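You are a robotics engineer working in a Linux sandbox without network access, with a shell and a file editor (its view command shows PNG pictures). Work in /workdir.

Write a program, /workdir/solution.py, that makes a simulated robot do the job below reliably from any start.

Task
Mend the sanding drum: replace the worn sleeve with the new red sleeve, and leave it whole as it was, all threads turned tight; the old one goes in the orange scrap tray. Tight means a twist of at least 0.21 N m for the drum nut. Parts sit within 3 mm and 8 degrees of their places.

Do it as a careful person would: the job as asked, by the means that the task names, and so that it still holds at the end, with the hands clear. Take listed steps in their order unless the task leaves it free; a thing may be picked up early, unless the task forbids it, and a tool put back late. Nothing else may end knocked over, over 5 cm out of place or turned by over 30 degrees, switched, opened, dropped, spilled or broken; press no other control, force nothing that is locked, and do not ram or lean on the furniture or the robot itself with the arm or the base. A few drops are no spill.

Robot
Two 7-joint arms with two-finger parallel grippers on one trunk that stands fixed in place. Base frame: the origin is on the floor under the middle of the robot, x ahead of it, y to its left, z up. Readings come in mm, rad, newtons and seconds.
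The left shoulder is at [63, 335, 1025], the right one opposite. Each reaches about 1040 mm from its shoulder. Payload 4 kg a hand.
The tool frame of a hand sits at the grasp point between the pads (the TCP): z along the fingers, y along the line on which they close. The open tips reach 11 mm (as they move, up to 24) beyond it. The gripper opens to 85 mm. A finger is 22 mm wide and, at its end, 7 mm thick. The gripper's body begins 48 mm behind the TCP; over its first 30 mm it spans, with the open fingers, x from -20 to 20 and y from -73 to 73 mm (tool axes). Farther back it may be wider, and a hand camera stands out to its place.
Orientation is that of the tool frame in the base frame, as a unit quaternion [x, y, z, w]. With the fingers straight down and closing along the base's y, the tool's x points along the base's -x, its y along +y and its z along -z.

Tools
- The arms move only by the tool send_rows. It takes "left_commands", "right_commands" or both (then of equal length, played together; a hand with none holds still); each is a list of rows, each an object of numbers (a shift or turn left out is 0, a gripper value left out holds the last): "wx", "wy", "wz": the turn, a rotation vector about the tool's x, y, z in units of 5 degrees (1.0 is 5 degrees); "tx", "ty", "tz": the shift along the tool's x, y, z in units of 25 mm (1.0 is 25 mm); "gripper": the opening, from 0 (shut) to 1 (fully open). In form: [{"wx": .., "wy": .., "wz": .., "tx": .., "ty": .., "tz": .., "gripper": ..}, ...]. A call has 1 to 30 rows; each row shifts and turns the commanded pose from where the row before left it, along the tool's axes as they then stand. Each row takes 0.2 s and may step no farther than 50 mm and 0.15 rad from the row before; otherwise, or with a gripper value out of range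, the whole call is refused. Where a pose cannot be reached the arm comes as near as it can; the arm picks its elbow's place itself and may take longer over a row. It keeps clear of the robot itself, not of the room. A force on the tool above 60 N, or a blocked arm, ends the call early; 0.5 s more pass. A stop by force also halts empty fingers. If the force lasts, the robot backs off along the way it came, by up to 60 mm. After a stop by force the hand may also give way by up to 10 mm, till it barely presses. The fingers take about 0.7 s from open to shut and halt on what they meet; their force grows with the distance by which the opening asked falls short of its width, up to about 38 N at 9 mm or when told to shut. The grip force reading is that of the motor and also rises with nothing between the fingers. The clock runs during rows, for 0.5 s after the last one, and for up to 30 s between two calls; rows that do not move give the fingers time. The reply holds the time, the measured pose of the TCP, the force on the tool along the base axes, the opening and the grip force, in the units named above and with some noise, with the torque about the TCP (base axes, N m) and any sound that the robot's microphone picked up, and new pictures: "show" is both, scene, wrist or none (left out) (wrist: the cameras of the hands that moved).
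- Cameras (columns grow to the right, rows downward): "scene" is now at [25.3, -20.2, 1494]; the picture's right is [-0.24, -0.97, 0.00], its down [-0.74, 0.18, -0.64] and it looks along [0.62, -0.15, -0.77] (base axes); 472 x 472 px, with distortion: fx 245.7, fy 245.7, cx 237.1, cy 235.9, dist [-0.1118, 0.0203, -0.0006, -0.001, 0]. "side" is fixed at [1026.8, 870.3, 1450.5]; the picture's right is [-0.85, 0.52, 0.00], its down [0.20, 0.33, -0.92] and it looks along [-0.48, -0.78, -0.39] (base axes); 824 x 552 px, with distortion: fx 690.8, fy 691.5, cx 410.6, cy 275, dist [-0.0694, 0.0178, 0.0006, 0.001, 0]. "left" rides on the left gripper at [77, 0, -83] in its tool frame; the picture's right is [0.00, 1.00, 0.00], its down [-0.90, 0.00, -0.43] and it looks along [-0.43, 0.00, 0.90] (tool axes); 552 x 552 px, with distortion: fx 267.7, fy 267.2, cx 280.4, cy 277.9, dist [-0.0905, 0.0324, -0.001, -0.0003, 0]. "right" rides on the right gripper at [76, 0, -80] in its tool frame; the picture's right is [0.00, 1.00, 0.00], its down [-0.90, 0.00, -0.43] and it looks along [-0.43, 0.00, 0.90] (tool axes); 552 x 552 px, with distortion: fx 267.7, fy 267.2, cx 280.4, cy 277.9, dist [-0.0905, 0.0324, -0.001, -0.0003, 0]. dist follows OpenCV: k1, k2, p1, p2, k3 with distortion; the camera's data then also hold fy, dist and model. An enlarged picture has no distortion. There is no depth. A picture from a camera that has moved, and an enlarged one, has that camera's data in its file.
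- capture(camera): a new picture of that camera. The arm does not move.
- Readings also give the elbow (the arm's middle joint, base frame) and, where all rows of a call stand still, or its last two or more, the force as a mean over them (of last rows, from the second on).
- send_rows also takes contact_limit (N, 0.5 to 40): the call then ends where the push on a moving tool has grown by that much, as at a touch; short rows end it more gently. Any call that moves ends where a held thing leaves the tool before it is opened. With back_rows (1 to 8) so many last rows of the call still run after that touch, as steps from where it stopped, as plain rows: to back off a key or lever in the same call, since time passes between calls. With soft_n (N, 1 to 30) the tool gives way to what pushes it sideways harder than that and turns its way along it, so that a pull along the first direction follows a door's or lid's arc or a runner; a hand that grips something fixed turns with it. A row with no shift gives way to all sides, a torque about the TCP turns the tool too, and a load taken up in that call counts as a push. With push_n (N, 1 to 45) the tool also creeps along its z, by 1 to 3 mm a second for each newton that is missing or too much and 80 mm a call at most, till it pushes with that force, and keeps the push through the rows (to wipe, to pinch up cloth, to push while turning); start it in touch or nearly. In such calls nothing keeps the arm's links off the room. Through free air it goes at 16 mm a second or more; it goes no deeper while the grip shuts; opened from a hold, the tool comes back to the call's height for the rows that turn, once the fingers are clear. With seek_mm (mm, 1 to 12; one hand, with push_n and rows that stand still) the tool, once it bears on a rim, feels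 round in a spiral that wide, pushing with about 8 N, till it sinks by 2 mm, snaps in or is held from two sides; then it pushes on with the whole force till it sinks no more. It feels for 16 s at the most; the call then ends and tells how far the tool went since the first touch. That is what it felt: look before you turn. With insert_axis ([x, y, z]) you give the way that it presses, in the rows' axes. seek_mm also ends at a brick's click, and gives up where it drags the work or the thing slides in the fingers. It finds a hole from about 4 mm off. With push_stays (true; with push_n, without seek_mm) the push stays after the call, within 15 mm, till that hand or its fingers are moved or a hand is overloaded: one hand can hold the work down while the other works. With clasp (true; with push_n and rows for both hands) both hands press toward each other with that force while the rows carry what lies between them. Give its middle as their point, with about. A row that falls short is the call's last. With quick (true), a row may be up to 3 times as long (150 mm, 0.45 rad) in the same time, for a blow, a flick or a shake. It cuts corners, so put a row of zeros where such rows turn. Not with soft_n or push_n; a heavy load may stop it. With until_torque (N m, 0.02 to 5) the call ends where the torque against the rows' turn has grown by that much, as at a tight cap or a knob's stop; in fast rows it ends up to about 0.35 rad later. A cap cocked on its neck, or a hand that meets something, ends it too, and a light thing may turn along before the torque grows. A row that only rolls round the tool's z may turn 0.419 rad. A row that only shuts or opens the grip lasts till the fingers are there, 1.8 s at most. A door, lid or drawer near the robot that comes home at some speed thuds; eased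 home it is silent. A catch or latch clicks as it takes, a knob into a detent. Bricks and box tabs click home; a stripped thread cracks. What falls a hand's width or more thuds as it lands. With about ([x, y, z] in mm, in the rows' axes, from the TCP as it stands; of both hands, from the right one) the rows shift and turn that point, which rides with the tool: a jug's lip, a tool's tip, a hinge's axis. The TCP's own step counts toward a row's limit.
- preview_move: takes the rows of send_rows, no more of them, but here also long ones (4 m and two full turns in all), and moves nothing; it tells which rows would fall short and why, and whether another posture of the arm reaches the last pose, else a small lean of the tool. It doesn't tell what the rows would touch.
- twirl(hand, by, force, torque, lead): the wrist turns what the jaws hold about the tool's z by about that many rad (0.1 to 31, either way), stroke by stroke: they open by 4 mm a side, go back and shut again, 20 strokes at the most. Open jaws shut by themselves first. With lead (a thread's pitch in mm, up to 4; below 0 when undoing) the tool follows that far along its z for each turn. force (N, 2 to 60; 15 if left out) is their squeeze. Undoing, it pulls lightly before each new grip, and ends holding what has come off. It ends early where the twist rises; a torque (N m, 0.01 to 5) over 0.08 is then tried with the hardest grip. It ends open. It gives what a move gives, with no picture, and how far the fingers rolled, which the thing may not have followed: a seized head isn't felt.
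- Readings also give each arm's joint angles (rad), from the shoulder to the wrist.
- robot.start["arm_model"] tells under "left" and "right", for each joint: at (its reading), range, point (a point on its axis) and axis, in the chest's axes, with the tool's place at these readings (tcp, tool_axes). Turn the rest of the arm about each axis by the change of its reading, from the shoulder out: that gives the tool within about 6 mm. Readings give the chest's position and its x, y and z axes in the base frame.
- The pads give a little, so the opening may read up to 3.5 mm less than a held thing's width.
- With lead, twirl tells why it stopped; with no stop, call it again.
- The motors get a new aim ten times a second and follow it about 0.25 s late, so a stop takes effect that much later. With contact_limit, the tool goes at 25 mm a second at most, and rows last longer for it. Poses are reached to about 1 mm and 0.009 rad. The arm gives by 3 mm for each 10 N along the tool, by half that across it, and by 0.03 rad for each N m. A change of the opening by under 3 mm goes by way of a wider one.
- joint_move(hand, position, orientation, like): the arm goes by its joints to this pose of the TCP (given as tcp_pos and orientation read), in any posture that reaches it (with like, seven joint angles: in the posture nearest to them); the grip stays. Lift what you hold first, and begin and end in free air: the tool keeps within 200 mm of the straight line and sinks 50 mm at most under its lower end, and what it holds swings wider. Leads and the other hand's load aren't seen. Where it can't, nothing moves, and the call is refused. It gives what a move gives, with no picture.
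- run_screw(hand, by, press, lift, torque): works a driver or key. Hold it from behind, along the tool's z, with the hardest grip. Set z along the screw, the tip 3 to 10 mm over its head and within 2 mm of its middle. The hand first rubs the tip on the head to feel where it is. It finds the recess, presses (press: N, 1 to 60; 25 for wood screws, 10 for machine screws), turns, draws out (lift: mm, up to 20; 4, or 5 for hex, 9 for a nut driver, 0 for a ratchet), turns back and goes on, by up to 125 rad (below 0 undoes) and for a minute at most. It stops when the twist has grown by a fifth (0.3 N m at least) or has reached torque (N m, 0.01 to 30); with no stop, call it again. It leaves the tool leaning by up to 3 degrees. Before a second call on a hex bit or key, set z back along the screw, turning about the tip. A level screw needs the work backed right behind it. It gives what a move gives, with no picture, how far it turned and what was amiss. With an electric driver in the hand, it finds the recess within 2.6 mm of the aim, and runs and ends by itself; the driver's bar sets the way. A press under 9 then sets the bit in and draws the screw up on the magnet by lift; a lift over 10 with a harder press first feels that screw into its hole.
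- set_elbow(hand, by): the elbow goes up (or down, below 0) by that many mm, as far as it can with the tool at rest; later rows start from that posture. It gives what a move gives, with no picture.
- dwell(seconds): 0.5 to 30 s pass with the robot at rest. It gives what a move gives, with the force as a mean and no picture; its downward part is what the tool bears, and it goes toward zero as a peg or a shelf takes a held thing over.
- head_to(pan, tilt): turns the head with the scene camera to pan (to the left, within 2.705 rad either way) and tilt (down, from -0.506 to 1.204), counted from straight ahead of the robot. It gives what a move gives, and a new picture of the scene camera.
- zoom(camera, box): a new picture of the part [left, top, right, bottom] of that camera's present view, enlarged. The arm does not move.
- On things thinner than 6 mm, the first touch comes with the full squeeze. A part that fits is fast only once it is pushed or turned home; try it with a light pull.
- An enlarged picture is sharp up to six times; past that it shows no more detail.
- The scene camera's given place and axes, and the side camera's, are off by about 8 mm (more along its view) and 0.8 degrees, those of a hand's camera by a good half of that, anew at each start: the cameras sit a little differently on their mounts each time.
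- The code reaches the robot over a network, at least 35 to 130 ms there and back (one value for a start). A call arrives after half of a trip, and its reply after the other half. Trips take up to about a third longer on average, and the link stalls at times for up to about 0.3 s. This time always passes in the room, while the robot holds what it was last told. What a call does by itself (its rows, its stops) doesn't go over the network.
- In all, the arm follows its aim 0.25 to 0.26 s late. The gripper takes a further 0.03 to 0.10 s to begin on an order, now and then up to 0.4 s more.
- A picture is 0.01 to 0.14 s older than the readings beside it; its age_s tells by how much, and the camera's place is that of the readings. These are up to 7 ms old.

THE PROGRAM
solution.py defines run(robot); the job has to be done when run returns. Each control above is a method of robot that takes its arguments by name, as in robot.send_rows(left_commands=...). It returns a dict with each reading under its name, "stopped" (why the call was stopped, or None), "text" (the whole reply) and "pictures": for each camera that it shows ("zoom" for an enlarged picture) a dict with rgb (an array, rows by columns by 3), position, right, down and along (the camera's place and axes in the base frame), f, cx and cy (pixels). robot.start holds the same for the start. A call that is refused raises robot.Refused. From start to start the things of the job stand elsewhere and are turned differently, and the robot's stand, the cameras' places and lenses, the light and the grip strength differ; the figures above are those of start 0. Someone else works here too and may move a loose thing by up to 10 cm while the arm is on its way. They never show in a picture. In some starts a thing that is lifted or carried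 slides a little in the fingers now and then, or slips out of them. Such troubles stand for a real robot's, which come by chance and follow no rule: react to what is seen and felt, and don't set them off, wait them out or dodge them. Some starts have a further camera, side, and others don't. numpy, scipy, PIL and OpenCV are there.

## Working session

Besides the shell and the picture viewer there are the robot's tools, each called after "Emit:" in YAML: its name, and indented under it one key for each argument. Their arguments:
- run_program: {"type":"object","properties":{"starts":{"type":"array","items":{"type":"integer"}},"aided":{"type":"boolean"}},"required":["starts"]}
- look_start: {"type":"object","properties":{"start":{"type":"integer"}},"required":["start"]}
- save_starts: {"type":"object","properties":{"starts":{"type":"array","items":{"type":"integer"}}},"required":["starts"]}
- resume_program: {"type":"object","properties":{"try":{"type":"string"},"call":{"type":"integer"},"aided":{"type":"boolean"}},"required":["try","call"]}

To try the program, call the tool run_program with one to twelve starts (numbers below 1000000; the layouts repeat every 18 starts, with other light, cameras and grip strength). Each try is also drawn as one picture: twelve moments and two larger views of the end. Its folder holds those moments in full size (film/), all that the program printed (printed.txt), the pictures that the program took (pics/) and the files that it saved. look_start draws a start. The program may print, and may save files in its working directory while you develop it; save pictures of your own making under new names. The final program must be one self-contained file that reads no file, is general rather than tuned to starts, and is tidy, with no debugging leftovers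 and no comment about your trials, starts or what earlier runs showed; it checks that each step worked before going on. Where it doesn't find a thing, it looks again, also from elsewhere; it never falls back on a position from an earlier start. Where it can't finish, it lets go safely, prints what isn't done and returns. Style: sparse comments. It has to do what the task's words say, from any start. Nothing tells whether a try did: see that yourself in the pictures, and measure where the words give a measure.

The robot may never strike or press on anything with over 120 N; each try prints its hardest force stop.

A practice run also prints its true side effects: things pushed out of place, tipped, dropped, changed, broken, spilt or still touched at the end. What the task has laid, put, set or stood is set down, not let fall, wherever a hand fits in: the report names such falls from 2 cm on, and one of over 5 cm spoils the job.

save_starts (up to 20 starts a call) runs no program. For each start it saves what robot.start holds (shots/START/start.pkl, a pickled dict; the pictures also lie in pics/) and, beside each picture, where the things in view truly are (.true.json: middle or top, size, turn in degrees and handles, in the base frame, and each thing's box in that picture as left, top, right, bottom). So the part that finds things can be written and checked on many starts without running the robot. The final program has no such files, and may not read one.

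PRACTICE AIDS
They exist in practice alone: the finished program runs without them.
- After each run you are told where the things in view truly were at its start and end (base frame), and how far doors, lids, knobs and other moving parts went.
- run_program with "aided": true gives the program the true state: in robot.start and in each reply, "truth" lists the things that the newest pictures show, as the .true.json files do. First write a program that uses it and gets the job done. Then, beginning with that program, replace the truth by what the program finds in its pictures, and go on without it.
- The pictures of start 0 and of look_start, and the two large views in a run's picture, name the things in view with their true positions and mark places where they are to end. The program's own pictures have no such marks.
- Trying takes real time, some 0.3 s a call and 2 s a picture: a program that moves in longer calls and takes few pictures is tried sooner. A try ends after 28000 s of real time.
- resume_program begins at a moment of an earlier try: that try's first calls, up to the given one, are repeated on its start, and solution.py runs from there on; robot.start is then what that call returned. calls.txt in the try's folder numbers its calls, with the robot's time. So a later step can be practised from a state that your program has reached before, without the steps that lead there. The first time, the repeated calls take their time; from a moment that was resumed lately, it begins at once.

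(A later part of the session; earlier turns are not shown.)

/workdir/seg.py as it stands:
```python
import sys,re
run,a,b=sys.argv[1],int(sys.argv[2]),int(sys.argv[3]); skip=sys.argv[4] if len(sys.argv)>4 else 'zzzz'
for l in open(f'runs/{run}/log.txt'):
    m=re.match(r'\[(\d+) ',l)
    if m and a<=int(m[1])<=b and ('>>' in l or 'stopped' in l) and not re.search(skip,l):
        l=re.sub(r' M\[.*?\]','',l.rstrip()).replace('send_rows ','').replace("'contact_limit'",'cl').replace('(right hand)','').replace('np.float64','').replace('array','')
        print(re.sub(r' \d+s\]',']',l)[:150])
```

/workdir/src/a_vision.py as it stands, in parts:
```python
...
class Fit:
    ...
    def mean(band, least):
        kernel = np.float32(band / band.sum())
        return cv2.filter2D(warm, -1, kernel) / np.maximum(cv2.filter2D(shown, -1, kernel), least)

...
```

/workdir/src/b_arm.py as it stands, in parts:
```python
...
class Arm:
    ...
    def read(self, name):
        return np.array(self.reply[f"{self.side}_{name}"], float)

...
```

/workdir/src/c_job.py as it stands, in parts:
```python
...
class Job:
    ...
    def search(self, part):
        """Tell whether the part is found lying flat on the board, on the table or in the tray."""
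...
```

Emit:
run_program:
  starts: [223,224,225,226,227,228,229,230,231,232,233,234]

```text
start 223: the program ran to its end; ended at 613 s after 324 calls; force stops 0; side effects: none; picture: runs/028_start223/film.png
truly, at the start (base frame, mm): new red sleeve middle [468.0, 125.0, 823.0], turned -15.0 degrees; blue parting ring middle [455.0, 30.0, 879.0], turned 90.0 degrees; yellow sleeve middle [455.0, 30.0, 896.0], turned 90.0 degrees; pressure plate middle [455.0, 30.0, 913.0], turned 90.0 degrees; drum nut middle [455.0, 30.0, 924.0], turned 90.0 degrees; worn sleeve middle [455.0, 30.0, 862.0], turned 90.0 degrees; scrap top [455.0, -105.0, 814.0], turned 90.0 degrees; drum arbor middle [455.0, 30.0, 870.0], turned 90.0 degrees; orange scrap tray middle [455.0, -105.0, 824.0], turned 90.0 degrees; drum repair board middle [425.0, 30.0, 819.0], turned 90.0 degrees; wooden mallet middle [840.0, 160.0, 829.0], turned 176.0 degrees; hilt button middle [651.0, -15.0, 839.0], slid to -0.0 (shut 0.0, open 2.0)
truly, at the end (base frame, mm): new red sleeve middle [456.0, 30.0, 862.0], turned 71.0 degrees; blue parting ring middle [454.0, 29.0, 879.0], turned 88.0 degrees; yellow sleeve middle [454.0, 29.0, 896.0], turned 87.0 degrees; pressure plate middle [454.0, 29.0, 912.0], turned 86.0 degrees; drum nut middle [455.0, 30.0, 923.0], turned 150.0 degrees; worn sleeve middle [452.0, -105.0, 827.0], turned 107.0 degrees; scrap top [452.0, -105.0, 814.0], turned 89.0 degrees; drum arbor middle [455.0, 30.0, 870.0], turned 90.0 degrees; drum repair board middle [425.0, 30.0, 819.0], turned 89.0 degrees; orange scrap tray middle [452.0, -105.0, 824.0], turned 89.0 degrees; hilt button middle [651.0, -15.0, 839.0], slid to -0.0 (shut 0.0,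 open 2.0); prop hilt middle [653.0, -66.0, 818.0], turned 93.0 degrees; paste wax tin lid middle [760.0, -40.0, 830.0], turned 90.0 degrees; paste wax tin middle [760.0, -40.0, 816.0], turned 90.0 degrees; wooden mallet middle [840.0, 160.0, 829.0], turned 176.0 degrees
truly, parts that move: hilt button slides from 0 (shut) to 2 (open) mm: -0 at the start, -0 to -0 on the way, -0 at the end; screw case catch turns from 0 (shut) to 80 (open) degrees: -0 at the start, -0 to -0 on the way, -0 at the end; screw case lid turns from 0 (shut) to 115 (open) degrees: -0 at the start, -0 to -0 on the way, -0 at the end
The drum is mended.
calls 324 time 613.3

start 224: the program ran to its end; ended at 596 s after 312 calls; force stops 0; side effects: none; picture: runs/028_start224/film.png
truly, at the start (base frame, mm): new red sleeve middle [439.0, 21.0, 823.0], turned -18.0 degrees; blue parting ring middle [477.0, 95.0, 879.0], turned 135.0 degrees; yellow sleeve middle [477.0, 95.0, 896.0], turned 135.0 degrees; pressure plate middle [477.0, 95.0, 913.0], turned 135.0 degrees; drum nut middle [477.0, 95.0, 924.0], turned 135.0 degrees; worn sleeve middle [477.0, 95.0, 862.0], turned 135.0 degrees; scrap top [573.0, 0.0, 814.0], turned 135.0 degrees; drum arbor middle [477.0, 95.0, 870.0], turned 135.0 degrees; drum repair board middle [456.0, 74.0, 819.0], turned 135.0 degrees; orange scrap tray middle [573.0, 0.0, 824.0], turned 135.0 degrees; hilt button middle [648.0, 202.0, 839.0], slid to -0.0 (shut 0.0, open 2.0); wooden mallet middle [658.0, 460.0, 829.0], turned -139.0 degrees
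truly, at the end (base frame, mm): new red sleeve middle [477.0, 97.0, 862.0], turned -70.0 degrees; blue parting ring middle [477.0, 96.0, 879.0], turned 132.0 degrees; yellow sleeve middle [477.0, 96.0, 896.0], turned 131.0 degrees; pressure plate middle [478.0, 96.0, 912.0], turned 130.0 degrees; drum nut middle [477.0, 96.0, 923.0], turned 145.0 degrees; worn sleeve middle [571.0, 2.0, 827.0], turned 155.0 degrees; scrap top [572.0, 0.0, 814.0], turned 135.0 degrees; drum arbor middle [477.0, 96.0, 870.0], turned 135.0 degrees; drum repair board middle [455.0, 75.0, 819.0], turned 134.0 degrees; orange scrap tray middle [572.0, 0.0, 824.0], turned 135.0 degrees; hilt button middle [648.0, 202.0, 839.0], slid to -0.0 (shut 0.0, open 2.0); prop hilt middle [686.0, 168.0, 818.0], turned 138.0 degrees; wooden mallet middle [658.0, 460.0, 829.0], turned -139.0 degrees; paste wax tin lid middle [742.0, 262.0, 830.0], turned 135.0 degrees; paste wax tin middle [742.0, 262.0, 816.0], turned 135.0 degrees
truly, parts that move: hilt button slides from 0 (shut) to 2 (open) mm: -0 at the start, -0 to -0 on the way, -0 at the end
The drum is mended.
calls 312 time 595.5

start 225: the program ran to its end; ended at 615 s after 308 calls; force stops 0; side effects: none; picture: runs/028_start225/film.png
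truly, at the start (base frame, mm): new red sleeve middle [435.0, 1.0, 823.0], turned -4.0 degrees; blue parting ring middle [583.0, -81.0, 879.0], turned 135.0 degrees; yellow sleeve middle [583.0, -81.0, 896.0], turned 135.0 degrees; pressure plate middle [583.0, -81.0, 913.0], turned 135.0 degrees; drum nut middle [583.0, -81.0, 924.0], turned 135.0 degrees; worn sleeve middle [583.0, -81.0, 862.0], turned 135.0 degrees; scrap top [679.0, -177.0, 814.0], turned 135.0 degrees; drum arbor middle [583.0, -81.0, 870.0], turned 135.0 degrees; drum repair board middle [562.0, -103.0, 819.0], turned 135.0 degrees; wooden mallet middle [764.0, 283.0, 829.0], turned -139.0 degrees; hilt button middle [754.0, 25.0, 839.0], slid to -0.0 (shut 0.0, open 2.0)
truly, at the end (base frame, mm): new red sleeve middle [583.0, -81.0, 862.0], turned 7.0 degrees; blue parting ring middle [584.0, -81.0, 879.0], turned 147.0 degrees; yellow sleeve middle [583.0, -82.0, 896.0], turned 131.0 degrees; pressure plate middle [584.0, -81.0, 912.0], turned 145.0 degrees; drum nut middle [583.0, -82.0, 923.0], turned -2.0 degrees; worn sleeve middle [678.0, -180.0, 827.0], turned 107.0 degrees; scrap top [677.0, -178.0, 814.0], turned 134.0 degrees; drum arbor middle [583.0, -82.0, 870.0], turned 134.0 degrees; drum repair board middle [562.0, -102.0, 819.0], turned 134.0 degrees; orange scrap tray middle [677.0, -178.0, 824.0], turned 134.0 degrees; hilt button middle [754.0, 25.0, 839.0], slid to -0.0 (shut 0.0, open 2.0); prop hilt middle [792.0, -9.0, 818.0], turned 138.0 degrees; paste wax tin lid middle [849.0, 85.0, 830.0], turned 135.0 degrees; paste wax tin middle [849.0, 85.0, 816.0], turned 135.0 degrees; wooden mallet middle [764.0, 283.0, 829.0], turned -139.0 degrees
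truly, parts that move: hilt button slides from 0 (shut) to 2 (open) mm: -0 at the start, -0 to -0 on the way, -0 at the end
The drum is mended.
calls 308 time 615.0

start 226: the program ran to its end; ended at 614 s after 309 calls; force stops 0; side effects: none; picture: runs/028_start226/film.png
truly, at the start (base frame, mm): new red sleeve middle [460.0, 75.0, 823.0], turned 159.0 degrees; blue parting ring middle [583.0, -11.0, 879.0], turned 135.0 degrees; yellow sleeve middle [583.0, -11.0, 896.0], turned 135.0 degrees; pressure plate middle [583.0, -11.0, 913.0], turned 135.0 degrees; drum nut middle [583.0, -11.0, 924.0], turned 135.0 degrees; worn sleeve middle [583.0, -11.0, 862.0], turned 135.0 degrees; scrap top [679.0, -106.0, 814.0], turned 135.0 degrees; drum arbor middle [583.0, -11.0, 870.0], turned 135.0 degrees; drum repair board middle [562.0, -32.0, 819.0], turned 135.0 degrees; orange scrap tray middle [679.0, -106.0, 824.0], turned 135.0 degrees; wooden mallet middle [764.0, 354.0, 829.0], turned -139.0 degrees
truly, at the end (base frame, mm): new red sleeve middle [584.0, -10.0, 862.0], turned 170.0 degrees; blue parting ring middle [584.0, -10.0, 879.0], turned 148.0 degrees; yellow sleeve middle [584.0, -10.0, 896.0], turned 148.0 degrees; pressure plate middle [584.0, -10.0, 912.0], turned -77.0 degrees; drum nut middle [584.0, -10.0, 923.0], turned 1.0 degrees; worn sleeve middle [679.0, -104.0, 827.0], turned 110.0 degrees; scrap top [679.0, -106.0, 814.0], turned 135.0 degrees; drum arbor middle [584.0, -10.0, 870.0], turned 135.0 degrees; drum repair board middle [562.0, -31.0, 819.0], turned 135.0 degrees; orange scrap tray middle [679.0, -106.0, 824.0], turned 135.0 degrees; hilt button middle [754.0, 96.0, 839.0], slid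 to -0.0 (shut 0.0, open 2.0); prop hilt middle [792.0, 62.0, 818.0], turned 138.0 degrees; paste wax tin lid middle [849.0, 156.0, 830.0], turned 135.0 degrees; wooden mallet middle [764.0, 354.0, 829.0], turned -139.0 degrees; paste wax tin middle [849.0, 156.0, 816.0], turned 135.0 degrees
truly, parts that move: hilt button slides from 0 (shut) to 2 (open) mm: -0 at the start, -0 to -0 on the way, -0 at the end
The drum is mended.
calls 309 time 613.4

start 227: the program ran to its end; ended at 252 s after 124 calls; force stops 7, the hardest at 80 N; side effects: sd arbor was pushed out of place; picture: runs/028_start227/film.png
truly, at the start (base frame, mm): new red sleeve middle [360.0, 128.0, 823.0], turned -23.0 degrees; blue parting ring middle [405.0, -20.0, 879.0], turned 90.0 degrees; yellow sleeve middle [405.0, -20.0, 896.0], turned 90.0 degrees; pressure plate middle [405.0, -20.0, 913.0], turned 90.0 degrees; drum nut middle [405.0, -20.0, 924.0], turned 90.0 degrees; worn sleeve middle [405.0, -20.0, 862.0], turned 90.0 degrees; scrap top [405.0, -155.0, 814.0], turned 90.0 degrees; orange scrap tray middle [405.0, -155.0, 824.0], turned 90.0 degrees; drum arbor middle [405.0, -20.0, 870.0], turned 90.0 degrees; drum repair board middle [375.0, -20.0, 819.0], turned 90.0 degrees; hilt button middle [601.0, -65.0, 839.0], slid to -0.0 (shut 0.0, open 2.0); prop hilt middle [603.0, -116.0, 818.0], turned 93.0 degrees
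truly, at the end (base frame, mm): new red sleeve middle [361.0, 127.0, 823.0], turned -23.0 degrees; blue parting ring middle [301.0, -178.0, 879.0], turned 132.0 degrees; yellow sleeve middle [301.0, -178.0, 896.0], turned 132.0 degrees; pressure plate middle [301.0, -178.0, 913.0], turned 132.0 degrees; drum nut middle [301.0, -178.0, 929.0], turned -41.0 degrees; worn sleeve middle [301.0, -178.0, 862.0], turned 132.0 degrees; scrap top [406.0, -156.0, 814.0], turned 90.0 degrees; drum arbor middle [301.0, -178.0, 870.0], turned 132.0 degrees; orange scrap tray middle [406.0, -156.0, 824.0], turned 90.0 degrees; drum repair board middle [376.0, -21.0, 819.0], turned 90.0 degrees; hilt button middle [601.0, -65.0, 839.0], slid to -0.0 (shut 0.0, open 2.0); prop hilt middle [603.0, -116.0, 818.0], turned 93.0 degrees
truly, parts that move: hilt button slides from 0 (shut) to 2 (open) mm: -0 at the start, -0 to -0 on the way, -0 at the end; screw case catch turns from 0 (shut) to 80 (open) degrees: -0 at the start, -0 to -0 on the way, -0 at the end
Trying again: a move ended early: stopped in row 5 (right hand): the force on the tool passed its limit at 80 N (the readings are from after the stop); the commanded pose is now the measured one.
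Trying again: a move ended early: stopped in row 5 (right hand): the force on the tool passed its limit at 80 N (the readings are from after the stop); the commanded pose is now the measured one.
Trying again: a move ended early: stopped in row 5 (right hand): the force on the tool passed its limit at 72 N (the readings are from after the stop); the commanded pose is now the measured one.
Trying again: a move ended early: stopped in row 5 (right hand): the force on the tool passed its limit at 66 N (the readings are from after the stop); the commanded pose is now the measured one.
Trying again: a move ended early: stopped in row 5 (right hand): the force on the tool passed its limit at 76 N (the readings are from after the stop); the commanded pose is now the measured one.
Stopped: a move ended early: stopped in row 5 (right hand): the force on the tool passed its limit at 66 N (the readings are from after the stop); the commanded pose is now the measured one.
Not done: the worn sleeve is not in the tray; the drum is not seen whole with the red sleeve; the nut is not tightened.
calls 124 time 251.6

start 228: the program ran to its end; ended at 627 s after 339 calls; force stops 0; side effects: none; picture: runs/028_start228/film.png
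truly, at the start (base frame, mm): new red sleeve middle [485.0, 4.0, 823.0], turned 57.0 degrees; blue parting ring middle [513.0, -81.0, 879.0], turned 135.0 degrees; yellow sleeve middle [513.0, -81.0, 896.0], turned 135.0 degrees; pressure plate middle [513.0, -81.0, 913.0], turned 135.0 degrees; drum nut middle [513.0, -81.0, 924.0], turned 135.0 degrees; worn sleeve middle [513.0, -81.0, 862.0], turned 135.0 degrees; scrap top [608.0, -177.0, 814.0], turned 135.0 degrees; drum arbor middle [513.0, -81.0, 870.0], turned 135.0 degrees; drum repair board middle [491.0, -103.0, 819.0], turned 135.0 degrees; hilt button middle [683.0, 25.0, 839.0], slid to -0.0 (shut 0.0, open 2.0); wooden mallet middle [693.0, 283.0, 829.0], turned -139.0 degrees
truly, at the end (base frame, mm): new red sleeve middle [513.0, -80.0, 862.0], turned 100.0 degrees; blue parting ring middle [513.0, -81.0, 879.0], turned 134.0 degrees; yellow sleeve middle [513.0, -80.0, 896.0], turned 118.0 degrees; pressure plate middle [513.0, -81.0, 912.0], turned 131.0 degrees; drum nut middle [513.0, -80.0, 923.0], turned 21.0 degrees; worn sleeve middle [608.0, -176.0, 827.0], turned 123.0 degrees; scrap top [607.0, -176.0, 814.0], turned 135.0 degrees; drum arbor middle [513.0, -80.0, 870.0], turned 136.0 degrees; drum repair board middle [491.0, -101.0, 819.0], turned 134.0 degrees; orange scrap tray middle [607.0, -176.0, 824.0], turned 135.0 degrees; hilt button middle [683.0, 25.0, 839.0], slid to -0.0 (shut 0.0, open 2.0); prop hilt middle [721.0, -9.0, 818.0], turned 138.0 degrees; paste wax tin lid middle [778.0, 85.0, 830.0], turned 135.0 degrees; wooden mallet middle [693.0, 283.0, 829.0], turned -139.0 degrees; paste wax tin middle [778.0, 85.0, 816.0], turned 135.0 degrees
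truly, parts that move: hilt button slides from 0 (shut) to 2 (open) mm: -0 at the start, -0 to -0 on the way, -0 at the end
Trying again: the yellow sleeve is not where it was.
The drum is mended.
calls 339 time 627.4

start 229: the program ran to its end; ended at 593 s after 312 calls; force stops 0; side effects: none; picture: runs/028_start229/film.png
truly, at the start (base frame, mm): new red sleeve middle [379.0, 140.0, 823.0], turned 63.0 degrees; blue parting ring middle [405.0, -20.0, 879.0], turned 90.0 degrees; yellow sleeve middle [405.0, -20.0, 896.0], turned 90.0 degrees; pressure plate middle [405.0, -20.0, 913.0], turned 90.0 degrees; drum nut middle [405.0, -20.0, 924.0], turned 90.0 degrees; worn sleeve middle [405.0, -20.0, 862.0], turned 90.0 degrees; scrap top [405.0, -155.0, 814.0], turned 90.0 degrees; drum arbor middle [405.0, -20.0, 870.0], turned 90.0 degrees; orange scrap tray middle [405.0, -155.0, 824.0], turned 90.0 degrees; drum repair board middle [375.0, -20.0, 819.0], turned 90.0 degrees; hilt button middle [601.0, -65.0, 839.0], slid to -0.0 (shut 0.0, open 2.0); prop hilt middle [603.0, -116.0, 818.0], turned 93.0 degrees
truly, at the end (base frame, mm): new red sleeve middle [405.0, -20.0, 862.0], turned 61.0 degrees; blue parting ring middle [405.0, -19.0, 879.0], turned 88.0 degrees; yellow sleeve middle [405.0, -19.0, 896.0], turned 87.0 degrees; pressure plate middle [404.0, -19.0, 912.0], turned 86.0 degrees; drum nut middle [404.0, -19.0, 923.0], turned 173.0 degrees; worn sleeve middle [407.0, -156.0, 827.0], turned 36.0 degrees; scrap top [404.0, -154.0, 814.0], turned 90.0 degrees; drum arbor middle [404.0, -19.0, 870.0], turned 90.0 degrees; drum repair board middle [374.0, -19.0, 819.0], turned 90.0 degrees; orange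 scrap tray middle [404.0, -154.0, 824.0], turned 90.0 degrees; hilt button middle [601.0, -65.0, 839.0], slid to -0.0 (shut 0.0, open 2.0); prop hilt middle [603.0, -116.0, 818.0], turned 93.0 degrees; paste wax tin lid middle [710.0, -90.0, 830.0], turned 90.0 degrees; paste wax tin middle [710.0, -90.0, 816.0], turned 90.0 degrees; wooden mallet middle [790.0, 110.0, 829.0], turned 176.0 degrees
truly, parts that move: hilt button slides from 0 (shut) to 2 (open) mm: -0 at the start, -0 to -0 on the way, -0 at the end
The drum is mended.
calls 312 time 593.3

start 230: the program ran to its end; ended at 586 s after 313 calls; force stops 0; side effects: none; picture: runs/028_start230/film.png
truly, at the start (base frame, mm): new red sleeve middle [397.0, 116.0, 823.0], turned 94.0 degrees; blue parting ring middle [455.0, 30.0, 879.0], turned 90.0 degrees; yellow sleeve middle [455.0, 30.0, 896.0], turned 90.0 degrees; pressure plate middle [455.0, 30.0, 913.0], turned 90.0 degrees; drum nut middle [455.0, 30.0, 924.0], turned 90.0 degrees; worn sleeve middle [455.0, 30.0, 862.0], turned 90.0 degrees; scrap top [455.0, -105.0, 814.0], turned 90.0 degrees; drum arbor middle [455.0, 30.0, 870.0], turned 90.0 degrees; orange scrap tray middle [455.0, -105.0, 824.0], turned 90.0 degrees; drum repair board middle [425.0, 30.0, 819.0], turned 90.0 degrees; hilt button middle [651.0, -15.0, 839.0], slid to -0.0 (shut 0.0, open 2.0); prop hilt middle [653.0, -66.0, 818.0], turned 93.0 degrees; paste wax tin lid middle [760.0, -40.0, 830.0], turned 90.0 degrees; paste wax tin middle [760.0, -40.0, 816.0], turned 90.0 degrees
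truly, at the end (base frame, mm): new red sleeve middle [455.0, 31.0, 862.0], turned 136.0 degrees; blue parting ring middle [455.0, 30.0, 879.0], turned 89.0 degrees; yellow sleeve middle [455.0, 30.0, 896.0], turned 87.0 degrees; pressure plate middle [455.0, 30.0, 912.0], turned 86.0 degrees; drum nut middle [455.0, 30.0, 923.0], turned 151.0 degrees; worn sleeve middle [454.0, -105.0, 827.0], turned 108.0 degrees; scrap top [455.0, -105.0, 814.0], turned 90.0 degrees; drum arbor middle [455.0, 30.0, 870.0], turned 90.0 degrees; drum repair board middle [425.0, 30.0, 819.0], turned 90.0 degrees; orange scrap tray middle [455.0, -105.0, 824.0], turned 90.0 degrees; hilt button middle [651.0, -15.0, 839.0], slid to -0.0 (shut 0.0, open 2.0); prop hilt middle [653.0, -66.0, 818.0], turned 93.0 degrees; paste wax tin lid middle [760.0, -40.0, 830.0], turned 90.0 degrees; paste wax tin middle [760.0, -40.0, 816.0], turned 90.0 degrees; wooden mallet middle [840.0, 160.0, 829.0], turned 176.0 degrees
truly, parts that move: hilt button slides from 0 (shut) to 2 (open) mm: -0 at the start, -0 to -0 on the way, -0 at the end
The drum is mended.
calls 313 time 585.6

start 231: the program ran to its end; ended at 587 s after 313 calls; force stops 0; side effects: none; picture: runs/028_start231/film.png
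truly, at the start (base frame, mm): new red sleeve middle [409.0, -101.0, 823.0], turned -59.0 degrees; blue parting ring middle [513.0, -81.0, 879.0], turned 135.0 degrees; yellow sleeve middle [513.0, -81.0, 896.0], turned 135.0 degrees; pressure plate middle [513.0, -81.0, 913.0], turned 135.0 degrees; drum nut middle [513.0, -81.0, 924.0], turned 135.0 degrees; worn sleeve middle [513.0, -81.0, 862.0], turned 135.0 degrees; scrap top [608.0, -177.0, 814.0], turned 135.0 degrees; drum arbor middle [513.0, -81.0, 870.0], turned 135.0 degrees; wooden mallet middle [693.0, 283.0, 829.0], turned -139.0 degrees; orange scrap tray middle [608.0, -177.0, 824.0], turned 135.0 degrees; drum repair board middle [491.0, -103.0, 819.0], turned 135.0 degrees; hilt button middle [683.0, 25.0, 839.0], slid to -0.0 (shut 0.0, open 2.0); prop hilt middle [721.0, -9.0, 818.0], turned 138.0 degrees; paste wax tin lid middle [778.0, 85.0, 830.0], turned 135.0 degrees
truly, at the end (base frame, mm): new red sleeve middle [512.0, -81.0, 862.0], turned -65.0 degrees; blue parting ring middle [513.0, -81.0, 879.0], turned 132.0 degrees; yellow sleeve middle [512.0, -81.0, 896.0], turned 131.0 degrees; pressure plate middle [513.0, -81.0, 912.0], turned 129.0 degrees; drum nut middle [512.0, -81.0, 923.0], turned 3.0 degrees; worn sleeve middle [609.0, -178.0, 827.0], turned 124.0 degrees; scrap top [608.0, -177.0, 814.0], turned 135.0 degrees; drum arbor middle [512.0, -81.0, 870.0], turned 133.0 degrees; drum repair board middle [491.0, -102.0, 819.0], turned 135.0 degrees; orange scrap tray middle [608.0, -177.0, 824.0], turned 135.0 degrees; hilt button middle [683.0, 25.0, 839.0], slid to -0.0 (shut 0.0, open 2.0); prop hilt middle [721.0, -9.0, 818.0], turned 138.0 degrees; paste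 wax tin lid middle [778.0, 85.0, 830.0], turned 135.0 degrees; wooden mallet middle [693.0, 283.0, 829.0], turned -139.0 degrees; paste wax tin middle [778.0, 85.0, 816.0], turned 135.0 degrees
truly, parts that move: hilt button slides from 0 (shut) to 2 (open) mm: -0 at the start, -0 to -0 on the way, -0 at the end
The drum is mended.
calls 313 time 587.1

start 232: the program ran to its end; ended at 661 s after 371 calls; force stops 0; side effects: none; picture: runs/028_start232/film.png
truly, at the start (base frame, mm): new red sleeve middle [447.0, -13.0, 823.0], turned -38.0 degrees; blue parting ring middle [513.0, -81.0, 879.0], turned 135.0 degrees; yellow sleeve middle [513.0, -81.0, 896.0], turned 135.0 degrees; pressure plate middle [513.0, -81.0, 913.0], turned 135.0 degrees; drum nut middle [513.0, -81.0, 924.0], turned 135.0 degrees; worn sleeve middle [513.0, -81.0, 862.0], turned 135.0 degrees; scrap top [608.0, -177.0, 814.0], turned 135.0 degrees; drum arbor middle [513.0, -81.0, 870.0], turned 135.0 degrees; drum repair board middle [491.0, -103.0, 819.0], turned 135.0 degrees; wooden mallet middle [693.0, 283.0, 829.0], turned -139.0 degrees; hilt button middle [683.0, 25.0, 839.0], slid to -0.0 (shut 0.0, open 2.0); orange scrap tray middle [608.0, -177.0, 824.0], turned 135.0 degrees
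truly, at the end (base frame, mm): new red sleeve middle [512.0, -82.0, 862.0], turned -24.0 degrees; blue parting ring middle [512.0, -81.0, 879.0], turned 134.0 degrees; yellow sleeve middle [512.0, -82.0, 896.0], turned 133.0 degrees; pressure plate middle [512.0, -82.0, 912.0], turned 132.0 degrees; drum nut middle [511.0, -81.0, 923.0], turned 166.0 degrees; worn sleeve middle [604.0, -175.0, 827.0], turned 125.0 degrees; scrap top [607.0, -177.0, 814.0], turned 135.0 degrees; drum arbor middle [511.0, -81.0, 870.0], turned 135.0 degrees; drum repair board middle [490.0, -103.0, 819.0], turned 135.0 degrees; orange scrap tray middle [607.0, -177.0, 824.0], turned 135.0 degrees; hilt button middle [683.0, 25.0, 839.0], slid to -0.0 (shut 0.0, open 2.0); prop hilt middle [721.0, -9.0, 818.0], turned 138.0 degrees; paste wax tin lid middle [778.0, 85.0, 830.0], turned 135.0 degrees; wooden mallet middle [693.0, 283.0, 829.0], turned -139.0 degrees; paste wax tin middle [778.0, 85.0, 816.0], turned 135.0 degrees
truly, parts that move: hilt button slides from 0 (shut) to 2 (open) mm: -0 at the start, -0 to -0 on the way, -0 at the end
Trying again: the drum nut does not go onto the arbor as it is held.
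The drum is mended.
calls 371 time 661.2

start 233: the program ran to its end; ended at 687 s after 371 calls; force stops 0; side effects: none; picture: runs/028_start233/film.png
truly, at the start (base frame, mm): new red sleeve middle [515.0, 93.0, 823.0], turned -8.0 degrees; blue parting ring middle [583.0, -11.0, 879.0], turned 135.0 degrees; yellow sleeve middle [583.0, -11.0, 896.0], turned 135.0 degrees; pressure plate middle [583.0, -11.0, 913.0], turned 135.0 degrees; drum nut middle [583.0, -11.0, 924.0], turned 135.0 degrees; worn sleeve middle [583.0, -11.0, 862.0], turned 135.0 degrees; scrap top [679.0, -106.0, 814.0], turned 135.0 degrees; drum arbor middle [583.0, -11.0, 870.0], turned 135.0 degrees; drum repair board middle [562.0, -32.0, 819.0], turned 135.0 degrees; orange scrap tray middle [679.0, -106.0, 824.0], turned 135.0 degrees
truly, at the end (base frame, mm): new red sleeve middle [583.0, -9.0, 862.0], turned 16.0 degrees; blue parting ring middle [584.0, -10.0, 879.0], turned 148.0 degrees; yellow sleeve middle [584.0, -10.0, 896.0], turned 147.0 degrees; pressure plate middle [584.0, -10.0, 912.0], turned 129.0 degrees; drum nut middle [584.0, -10.0, 923.0], turned 157.0 degrees; worn sleeve middle [679.0, -108.0, 827.0], turned 108.0 degrees; scrap top [678.0, -106.0, 814.0], turned 134.0 degrees; drum arbor middle [584.0, -10.0, 870.0], turned 133.0 degrees; drum repair board middle [562.0, -30.0, 819.0], turned 134.0 degrees; orange scrap tray middle [678.0, -106.0, 824.0], turned 134.0 degrees; hilt button middle [754.0, 96.0, 839.0], slid to -0.0 (shut 0.0, open 2.0); prop hilt middle [792.0, 62.0, 818.0], turned 138.0 degrees; paste wax tin lid middle [849.0, 156.0, 830.0], turned 135.0 degrees; wooden mallet middle [764.0, 354.0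, 829.0], turned -139.0 degrees; paste wax tin middle [849.0, 156.0, 816.0], turned 135.0 degrees
truly, parts that move: hilt button slides from 0 (shut) to 2 (open) mm: -0 at the start, -0 to -0 on the way, -0 at the end
Trying again: the drum nut does not go onto the arbor as it is held.
The drum is mended.
calls 371 time 687.0

start 234: the program ran to its end; ended at 587 s after 306 calls; force stops 0; side effects: none; picture: runs/028_start234/film.png
truly, at the start (base frame, mm): new red sleeve middle [426.0, 37.0, 823.0], turned -143.0 degrees; blue parting ring middle [583.0, -11.0, 879.0], turned 135.0 degrees; yellow sleeve middle [583.0, -11.0, 896.0], turned 135.0 degrees; pressure plate middle [583.0, -11.0, 913.0], turned 135.0 degrees; drum nut middle [583.0, -11.0, 924.0], turned 135.0 degrees; worn sleeve middle [583.0, -11.0, 862.0], turned 135.0 degrees; scrap top [679.0, -106.0, 814.0], turned 135.0 degrees; drum arbor middle [583.0, -11.0, 870.0], turned 135.0 degrees; drum repair board middle [562.0, -32.0, 819.0], turned 135.0 degrees; orange scrap tray middle [679.0, -106.0, 824.0], turned 135.0 degrees
truly, at the end (base frame, mm): new red sleeve middle [582.0, -11.0, 862.0], turned -132.0 degrees; blue parting ring middle [583.0, -11.0, 879.0], turned 150.0 degrees; yellow sleeve middle [583.0, -11.0, 896.0], turned 149.0 degrees; pressure plate middle [583.0, -10.0, 912.0], turned 147.0 degrees; drum nut middle [583.0, -11.0, 923.0], turned 2.0 degrees; worn sleeve middle [680.0, -106.0, 827.0], turned 110.0 degrees; scrap top [678.0, -106.0, 814.0], turned 135.0 degrees; drum arbor middle [583.0, -11.0, 870.0], turned 136.0 degrees; drum repair board middle [562.0, -32.0, 819.0], turned 135.0 degrees; orange scrap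 tray middle [678.0, -106.0, 824.0], turned 135.0 degrees; hilt button middle [754.0, 96.0, 839.0], slid to -0.0 (shut 0.0, open 2.0); prop hilt middle [792.0, 62.0, 818.0], turned 138.0 degrees; paste wax tin lid middle [849.0, 156.0, 830.0], turned 135.0 degrees; wooden mallet middle [764.0, 354.0, 829.0], turned -139.0 degrees; paste wax tin middle [849.0, 156.0, 816.0], turned 135.0 degrees
truly, parts that move: hilt button slides from 0 (shut) to 2 (open) mm: -0 at the start, -0 to -0 on the way, -0 at the end
The drum is mended.
calls 306 time 586.5
```

```bash
cd /workdir && awk -F'[][ ]' '$2>=58 && $2<=104' runs/028_start227/log.txt | sed -E "s/send_rows //; s/'contact_limit'/cl/; s/\(right hand\)//; s/ [0-9]+s\]/]/" | cut -c1-175
```

```text
[58] 1r  [404.8, -20.8, 944.7] F[0.7, 0.0, -0.3] M[0.0, 0.02, 0.01] w39.1 g0.0 q7 1.14  
[59] 14r  [404.4, -20.8, 947.6] F[0.6, -0.9, 0.6] M[0.05, 0.01, 0.0] w39.1 g0.1 q7 -2.779  
[60] 1r  [405.5, -20.0, 945.2] F[-0.8, -0.6, 0.3] M[0.01, -0.03, -0.04] w39.1 g0.0 q7 -2.775  
[61] 1r  [405.5, -20.1, 945.3] F[-0.9, -1.4, 0.1] M[0.0, 0.01, -0.03] w29.4 g44.0 q7 -2.775  
[61] >> regrip [ 0.57 -0.35 -0.05] [-0.9 -1.4  0.1]
[62] 14r {'until_torque': 0.4} [406.0, -20.0, 946.5] F[-0.5, -2.1, 2.3] M[-0.14, -0.06, 0.0] w29.4 g43.7 q7 1.196  
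[62] >> stroke  3.407 [-0.5 -2.1  2.3] [-0.14 -0.06  0.  ]
[63] 1r  [405.7, -19.5, 946.1] F[-0.2, 1.1, 0.1] M[-0.02, 0.03, -0.01] w39.6 g0.0 q7 1.194  
[64] 14r  [406.1, -19.1, 945.3] F[0.7, 0.7, 0.0] M[0.02, 0.0, -0.01] w39.6 g0.1 q7 -2.77  
[65] 1r  [403.9, -19.9, 946.4] F[-0.3, -0.1, -0.3] M[-0.01, -0.03, -0.01] w39.6 g0.1 q7 -2.765  
[66] 1r  [404.0, -19.9, 946.7] F[0.0, 0.1, 0.1] M[0.0, 0.01, 0.01] w30.0 g43.5 q7 -2.765  
[66] >> regrip [-0.93 -0.15  0.21] [0.  0.1 0.1]
[67] 14r {'until_torque': 0.4} [404.3, -20.1, 947.7] F[-1.5, -0.6, 0.9] M[-0.11, -0.08, -0.02] w30.0 g44.3 q7 1.143  
[67] >> stroke  4.543 [-1.5 -0.6  0.9] [-0.11 -0.08 -0.02]
[68] 1r  [404.3, -19.9, 947.8] F[0.9, 0.3, -0.3] M[-0.02, 0.01, -0.02] w38.7 g0.0 q7 1.143  
[69] 14r  [403.2, -19.8, 947.6] F[0.8, 0.5, -0.2] M[0.05, 0.01, 0.02] w38.7 g0.0 q7 -2.78  
[70] 1r  [405.3, -20.5, 948.1] F[-0.3, -0.8, -0.5] M[-0.02, -0.05, 0.0] w38.7 g0.1 q7 -2.775  
[71] 1r  [405.2, -20.5, 948.3] F[-0.4, -1.1, 0.7] M[0.0, 0.0, -0.01] w29.5 g43.9 q7 -2.775  
[71] >> regrip [ 0.27 -0.75  0.68] [-0.4 -1.1  0.7]
[72] 14r {'until_torque': 0.4} [406.5, -20.6, 949.8] F[-3.8, -1.0, -1.9] M[-0.11, 0.14, 0.0] w29.5 g43.6 q7 1.194  
[72] >> stroke  5.679 [-3.8 -1.  -1.9] [-0.11  0.14  0.  ]
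[73] 4r  [406.3, -20.3, 950.8] F[0.2, 1.4, -3.1] M[0.0, -0.06, 0.02] w29.5 g44.0 q7 1.189  
[73] >> pull 1.000 -3.100
[74] 1r  [406.0, -20.8, 949.8] F[0.3, 0.5, -0.9] M[0.11, -0.06, -0.01] w29.5 g44.2 q7 1.189  
[75] 4r {cl: 6} [405.9, -20.1, 963.7] F[0.6, 0.9, -3.6] M[0.07, -0.05, 0.0] w29.5 g43.8 q7 1.203  
[76] 1r  [404.0, -21.3, 981.8] F[-0.3, 0.4, -3.8] M[0.01, -0.02, -0.01] w29.5 g43.8 q7 1.222  
[77] 30r  [441.3, 102.6, 980.8] F[0.9, -0.1, -4.2] M[0.02, 0.02, -0.01] w29.5 g43.6 q7 -2.44  
[78] 10r  [452.4, 139.8, 979.6] F[0.2, -0.4, -4.0] M[-0.01, -0.02, 0.0] w29.5 g44.0 q7 -3.053  
[79] 5r  [456.2, 141.4, 940.8] F[-0.3, -0.8, 0.3] M[-0.21, 0.02, -0.01] w29.1 g43.2 q7 -3.007 stopped in row 5 : the force on the tool passed its limit at 80 N (the reading 
[79] >> TROUBLE a move ended early: stopped in row 5 : the force on the tool passed its limit at 80 N (the readings are from after the stop); the commanded pose is now the mea
[80] 3r  [456.0, 142.6, 977.7] F[-0.9, -1.4, -4.6] M[0.02, 0.02, -0.02] w29.1 g43.6 q7 -3.061  
[81] 30r  [415.9, -91.9, 1042.5] F[-0.2, 0.1, -4.4] M[-0.02, 0.0, 0.03] w29.1 g43.5 q7 1.073  
[82] 9r  [404.2, -154.6, 1061.0] F[0.1, 0.0, -4.3] M[0.01, 0.02, -0.04] w29.1 g43.5 q7 2.22  
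[83] capture 
[83] >> tray 0.680 [array([ 404.91, -156.15,  837.97]), np.float64(0.0)]
[84] 5r  [385.2, -17.0, 1059.3] F[-0.6, 0.6, -3.3] M[0.02, -0.01, 0.01] w29.1 g43.8 q7 2.44  
[85] capture 
[85] >> spot drum nut 91.716 [ 300.93 -177.75  809.97] 0.262 19.438
[86] 11r  [299.6, -179.1, 979.5] F[-0.4, 0.2, -4.3] M[-0.01, -0.01, 0.02] w29.1 g43.4 q7 2.855  
[87] 5r  [307.0, -177.1, 940.5] F[0.0, -0.4, 0.7] M[-0.05, 0.09, 0.02] w29.1 g43.2 q7 2.871 stopped in row 5 : the force on the tool passed its limit at 80 N (the reading 
[87] >> TROUBLE a move ended early: stopped in row 5 : the force on the tool passed its limit at 80 N (the readings are from after the stop); the commanded pose is now the mea
[88] 3r  [306.1, -178.1, 980.1] F[-0.4, 0.0, -4.1] M[-0.02, -0.03, -0.02] w29.1 g43.7 q7 2.868  
[89] 5r  [405.8, -155.4, 1059.4] F[-1.0, 0.4, -3.7] M[-0.02, -0.02, -0.02] w29.1 g43.7 q7 2.719  
[90] capture 
[90] >> tray 0.716 [array([ 404.91, -156.15,  837.97]), np.float64(0.0)]
[91] 5r  [384.8, -20.1, 1059.5] F[0.5, -0.1, -3.8] M[-0.05, 0.03, 0.03] w29.1 g44.0 q7 2.426  
[92] capture 
[92] >> spot drum nut 91.716 [ 300.93 -177.75  809.97] 0.262 19.438
[93] 11r  [299.8, -176.9, 979.1] F[0.2, 0.3, -4.4] M[0.02, 0.06, 0.02] w29.1 g43.9 q7 2.852  
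[94] 5r  [306.9, -175.2, 940.7] F[-0.4, 0.8, -0.4] M[0.02, 0.01, 0.01] w29.1 g43.7 q7 2.873 stopped in row 5 : the force on the tool passed its limit at 72 N (the reading 
[94] >> TROUBLE a move ended early: stopped in row 5 : the force on the tool passed its limit at 72 N (the readings are from after the stop); the commanded pose is now the mea
[95] 3r  [307.4, -175.8, 980.2] F[0.2, 0.1, -3.8] M[-0.02, 0.0, 0.0] w29.1 g43.7 q7 2.862  
[96] 5r  [404.2, -157.2, 1058.4] F[0.2, -0.1, -3.4] M[0.04, -0.04, 0.02] w29.1 g43.4 q7 2.717  
[97] capture 
[97] >> tray 0.709 [array([ 404.91, -156.15,  837.97]), np.float64(0.0)]
[98] 5r  [387.1, -19.0, 1059.7] F[0.0, 0.9, -4.5] M[0.0, 0.01, 0.0] w29.1 g43.6 q7 2.419  
[99] capture 
[99] >> spot drum nut 91.716 [ 300.93 -177.75  809.97] 0.262 19.438
[100] 11r  [297.8, -178.0, 980.2] F[-0.4, -0.3, -4.0] M[0.01, 0.0, 0.04] w29.1 g44.6 q7 2.836  
[101] 5r  [306.7, -175.4, 940.6] F[0.1, -0.5, -1.3] M[0.01, 0.0, -0.01] w29.1 g43.6 q7 2.862 stopped in row 5 : the force on the tool passed its limit at 66 N (the reading 
[101] >> TROUBLE a move ended early: stopped in row 5 : the force on the tool passed its limit at 66 N (the readings are from after the stop); the commanded pose is now the me
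[102] 3r  [305.8, -176.2, 980.7] F[-0.6, -0.2, -3.9] M[-0.01, 0.0, 0.02] w29.1 g43.8 q7 2.855  
[103] 5r  [406.6, -156.3, 1059.7] F[-0.9, -0.4, -4.0] M[0.02, 0.03, 0.02] w29.1 g43.3 q7 2.705  
[104] capture 
[104] >> tray 0.717 [array([ 404.91, -156.15,  837.97]), np.float64(0.0)]
```

```bash
cd /workdir && cat > t9.py <<'E'
import glob,re,numpy as np,collections
pulls=[];carry=collections.defaultdict(list);empty=[]
for run in sorted(glob.glob('runs/02[1258]_*')):
    L=open(run+'/log.txt').read().split('\n'); rise=None; phase='off'; held=None; base=[]
    for i,l in enumerate(L):
        m=re.search(r'>> stroke .*? ?([\d.]+) \[',l)
        if m: rise=float(m[1])
        if '>> over' in l and 'nut' in ''.join(L[i:i+8]): phase='on'
        m=re.search(r'>> pull (\S+) (\S+)',l)
        if m: pulls.append((phase,rise,float(m[1]),float(m[2]),run[5:]))
        m=re.search(r'>> grip (\w+ \w+)',l)
        if m: held=m[1]
        m=re.search(r'send_rows (\d+)r .*\[(\S+), (\S+), (\S+)\] F\[(\S+), (\S+), (\S+)\] M.* w(\S+) g(\S+)',l)
        if m and float(m[4])>975:
            if float(m[9])>20 and float(m[8])>20 and 'start227' not in run: carry[held].append(float(m[7]))
            elif float(m[9])<2: base.append(float(m[7]))
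    empty.append((np.mean(base),np.std(base)))
for k,v in carry.items(): print(k,len(v),np.mean(v).round(2),np.std(v).round(2),np.min(v),np.max(v))
e=np.array(empty); print('empty mean',e[:,0].min().round(2),e[:,0].max().round(2),'sd',e[:,1].mean().round(2))
for ph in ('off','on'):
    for r in sorted({round(p[1],1) for p in pulls if p[0]==ph}):
        print(ph,r,' '.join(f'{p[2]:.1f}/{p[3]:.1f}' for p in sorted(pulls,key=lambda p:p[3]) if p[0]==ph and round(p[1],1)==r))
E
python t9.py
```

```text
drum nut 303 -0.7 0.53 -2.3 0.8
pressure plate 236 -0.45 0.52 -1.8 0.8
yellow sleeve 229 -0.14 0.51 -1.4 1.2
parting ring 233 -0.13 0.54 -1.5 1.4
worn sleeve 148 -0.17 0.53 -1.6 1.0
red sleeve 139 -0.07 0.55 -1.5 1.3
empty mean -0.32 0.1 sd 0.52
off 5.7 0.1/-7.3 0.5/-7.3 0.0/-7.0 0.5/-6.6 0.0/-6.5 0.0/-6.4 0.0/-6.4 0.1/-6.4 0.6/-6.3 0.1/-6.3 0.0/-6.2 0.1/-6.0 0.1/-5.9 0.1/-5.8 0.1/-5.7 0.0/-5.7 0.0/-5.7 1.2/-5.5 0.1/-5.3 2.6/-5.2 0.1/-5.0 0.0/-5.0 0.1/-4.9 0.0/-4.8 0.1/-4.7 0.4/-4.7 0.0/-4.7 0.0/-4.5 0.0/-4.4 0.8/-4.4 0.1/-4.4 0.1/-4.3 0.0/-4.2 0.1/-4.2 0.2/-3.9 0.5/-3.8 0.1/-3.5 0.0/-3.3 0.4/-3.2 2.9/-3.2 1.0/-3.1 0.4/-2.9 0.1/-2.8 0.0/-2.8 0.1/-2.7 0.2/-1.8 -0.1/-1.7 0.0/-1.5
off 6.8 0.1/-8.4 0.0/-7.9 0.2/-7.7 0.5/-7.4 0.1/-6.9 1.0/-6.5 0.0/-6.3 0.1/-6.2 0.1/-6.0 0.0/-6.0 0.4/-5.8 0.2/-5.8 0.1/-5.8 0.1/-5.7 0.1/-5.7 0.0/-5.6 0.0/-5.6 0.0/-5.4 0.1/-5.4 0.0/-5.3 0.3/-5.2 0.1/-5.2 0.2/-5.2 1.8/-5.1 0.4/-5.0 0.0/-4.9 2.9/-4.9 0.7/-4.7 0.1/-4.5 0.4/-4.4 1.5/-4.4 0.5/-4.4 0.2/-4.3 0.1/-4.3 0.3/-4.1 0.1/-4.0 0.1/-4.0 1.0/-3.7 0.0/-3.2 0.1/-2.9 0.0/-2.9 0.0/-2.8 0.0/-2.8 0.0/-2.7 0.0/-2.3 0.0/-2.1 -0.1/-1.5
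off 7.4 1.6/-2.2 1.4/-1.6 1.3/-1.5 2.7/-1.4 2.6/-1.4 1.2/-1.3 1.9/-1.3 1.8/-1.3 1.7/-1.2 1.5/-1.1 2.6/-1.1 1.9/-1.0 2.3/-1.0 2.2/-1.0 1.4/-0.9 2.1/-0.9 2.7/-0.8 2.0/-0.8 1.7/-0.8 1.7/-0.6 0.5/-0.6 1.6/-0.6 1.6/-0.6 2.0/-0.6 1.2/-0.6 1.9/-0.6 1.3/-0.6 1.9/-0.6 1.9/-0.6 1.9/-0.6 1.9/-0.5 1.7/-0.5 2.2/-0.5 1.8/-0.4 1.0/-0.4 1.6/-0.4 1.5/-0.4 1.2/-0.3 1.3/-0.2 2.0/-0.1 3.1/-0.1 3.4/-0.1 2.0/0.0 0.9/0.0 1.0/0.0 2.3/0.0 1.1/0.1 1.5/0.2
on 6.3 0.0/-6.1 0.4/-6.0 0.0/-5.7 0.0/-5.5 0.1/-5.5 0.0/-5.5 0.0/-5.3 0.1/-5.3 0.1/-5.2 0.1/-5.1 0.1/-5.0 0.1/-4.7 0.8/-4.2 0.8/-4.1 0.1/-3.3 0.0/-3.2 0.0/-3.1 0.0/-3.0 0.1/-3.0 0.0/-2.9 0.1/-2.3 0.0/-1.7 0.0/-1.6
on 6.4 0.0/-6.4 0.1/-6.0 0.1/-5.7 0.0/-5.3 0.0/-5.1 0.1/-5.0 0.1/-4.9 0.4/-4.8 0.3/-4.7 0.1/-4.6 0.1/-4.5 0.1/-4.4 0.1/-4.2 0.0/-4.2 0.9/-4.1 0.0/-4.1 0.2/-3.1 0.3/-2.9 0.1/-2.6 0.1/-2.3
on 6.5 0.0/-5.4 0.0/-3.1
```

```bash
cd /workdir && for s in 232 233; do n=$(grep -m1 "TROUBLE" runs/028_start$s/log.txt | sed -E 's/^\[([0-9]+).*/\1/'); python seg.py 028_start$s $((n-50)) $((n+28)) "sight|spot|tray|best|stopped" | cut -c1-110; echo; done
```

```text
[251] >> grip drum nut [-0.5   0.68  1.12] 29.5 [-0.2 -1.1  0. ]
[255] >> arbor rough [512.13 -81.29 929.07] 0.965
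[255] >> arbor [512.35 -81.37 929.07] 0.986
[258] >> over 0 [ 0.1  -1.53  3.8 ]
[260] >> seated drum nut [-0.2   0.07  2.5 ] [ 0.6  0.  -0.2]
[261] >> seated drum nut [ 0.2  -0.33  2.7 ] [ 0.1  0.  -0.8]
[262] >> seated drum nut [ 0.1  -0.13  2.7 ] [ 0.4 -0.7 -0.3]
[265] >> over 1.500 [0.2  0.77 3.5 ]
[267] >> seated drum nut [-0.1  -0.63  2.6 ] [0.5 0.1 0.7]
[268] >> seated drum nut [-0.1  -0.53  2.6 ] [-0.2  1.   0.6]
[269] >> seated drum nut [-0.4  -0.53  2.6 ] [ 0.3 -0.2  0.7]
[272] >> over -1.500 [ 0.5  -0.43  2.7 ]
[274] >> seated drum nut [-1.1   0.17  2.6 ] [ 0.1 -0.6  0. ]
[275] >> seated drum nut [-1.    0.17  2.6 ] [ 0.2  0.7 -0.4]
[276] >> seated drum nut [-1.    0.17  2.6 ] [ 0.7 -0.3  0.2]
[279] >> over 3 [-0.    0.07  2.9 ]
[280] >> seated drum nut [0.1  0.37 7.7 ] [1.6 0.3 1. ]
[281] >> seated drum nut [0.7  0.47 7.3 ] [-0.1 -0.4 -0.2]
[282] >> seated drum nut [0.8  0.37 6.3 ] [ 0.8 -0.6 -0.5]
[285] >> over -3 [ 0.9  -0.43  3.  ]
[286] >> seated drum nut [-0.3   0.07  7.5 ] [-0.5  0.3 -0.5]
[288] >> seated drum nut [ 0.2  -0.03  2.6 ] [0.7 0.2 1. ]
[289] >> seated drum nut [ 0.1  -0.03  2.6 ] [-0.2  0.4  0.4]
[296] >> set down drum nut [1.64 2.3  3.12]
[299] >> TROUBLE the drum nut does not go onto the arbor as it is held
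[310] >> grip drum nut [-0.97  0.11  0.02] 30.1 [0.  0.7 0.4]
[314] >> arbor rough [513.03 -81.54 929.07] 0.904
[314] >> arbor [512.04 -81.38 929.07] 0.984
[317] >> over 0 [0.09 0.38 4.5 ]
[319] >> seated drum nut [-0.11 -0.42 -0.3 ] [0.3 0.2 0. ]
[322] >> stroke  6.374 [-0.4 -0.5  1.7] [-0.07  0.08  0.03]
[323] >> pull 0.100 -2.300
[327] >> regrip [-0.14 -0.02 -0.25] [0.1 0.  1.2]

[251] >> grip drum nut [ 0.26  0.01 -0.08] 29.2 [-0.5  0.2  0.3]
[255] >> arbor rough [583.63 -10.68 929.27] 0.949
[255] >> arbor [583.66 -10.68 929.27] 0.952
[258] >> over 0 [-0.09  0.08  3.  ]
[259] >> seated drum nut [-0.79 -0.32  4.8 ] [-0.2  0.4 -1. ]
[260] >> seated drum nut [ 0.11 -0.32  4.8 ] [-0.6  0.2 -0.6]
[262] >> seated drum nut [ 0.21 -0.12  4.8 ] [0.8 0.3 1.4]
[265] >> over 1.500 [0.61 0.38 2.2 ]
[267] >> seated drum nut [ 0.01 -0.22  4.9 ] [ 0.6 -0.1  0.9]
[268] >> seated drum nut [0.61 0.18 5.  ] [ 0.8 -1.   0.1]
[269] >> seated drum nut [0.61 0.28 5.  ] [-0.2 -0.3  0.6]
[272] >> over -1.500 [-0.09 -1.52  4.3 ]
[273] >> seated drum nut [ 1.11 -0.42  9.6 ] [ 0.4 -0.5  0.7]
[275] >> seated drum nut [ 0.31 -0.42  5.1 ] [-0.1 -1.3  1.6]
[276] >> seated drum nut [ 0.31 -0.82  5.  ] [ 0.4 -1.   0.4]
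[279] >> over 3 [0.51 0.18 2.5 ]
[281] >> seated drum nut [ 0.41 -0.22  4.9 ] [0.9 0.7 0.3]
[282] >> seated drum nut [ 0.31 -0.12  4.9 ] [1.4 0.6 0. ]
[283] >> seated drum nut [ 0.51 -0.02  4.9 ] [ 0.5 -0.6  0.3]
[286] >> over -3 [-0.39 -0.42  5.4 ]
[287] >> seated drum nut [-0.39 -0.42 10.2 ] [-0.5  0.8  1.3]
[288] >> seated drum nut [-0.79 -0.52  9.5 ] [ 0.8  0.5 -0.4]
[290] >> seated drum nut [-0.69 -0.52  4.9 ] [0.4 0.4 1. ]
[297] >> set down drum nut [-0.09 -1.65  5.23]
[300] >> TROUBLE the drum nut does not go onto the arbor as it is held
[311] >> grip drum nut [ 0.61 -0.72 -0.58] 30.0 [0.  1.1 0.8]
[315] >> arbor rough [583.71 -10.37 929.27] 0.943
[315] >> arbor [583.34 -10.32 929.27] 0.951
[318] >> over 0 [ 0.07 -0.48  4.1 ]
[320] >> seated drum nut [-0.43  0.12 -0.4 ] [ 0.  -0.8  0.5]
[323] >> stroke  6.332 [0.5 0.7 1.4] [ 0.09 -0.05 -0.02]
[324] >> pull 0.100 -3.000
[328] >> regrip [-0.84  0.12  0.59] [-1.5 -1.2  1.2]
```

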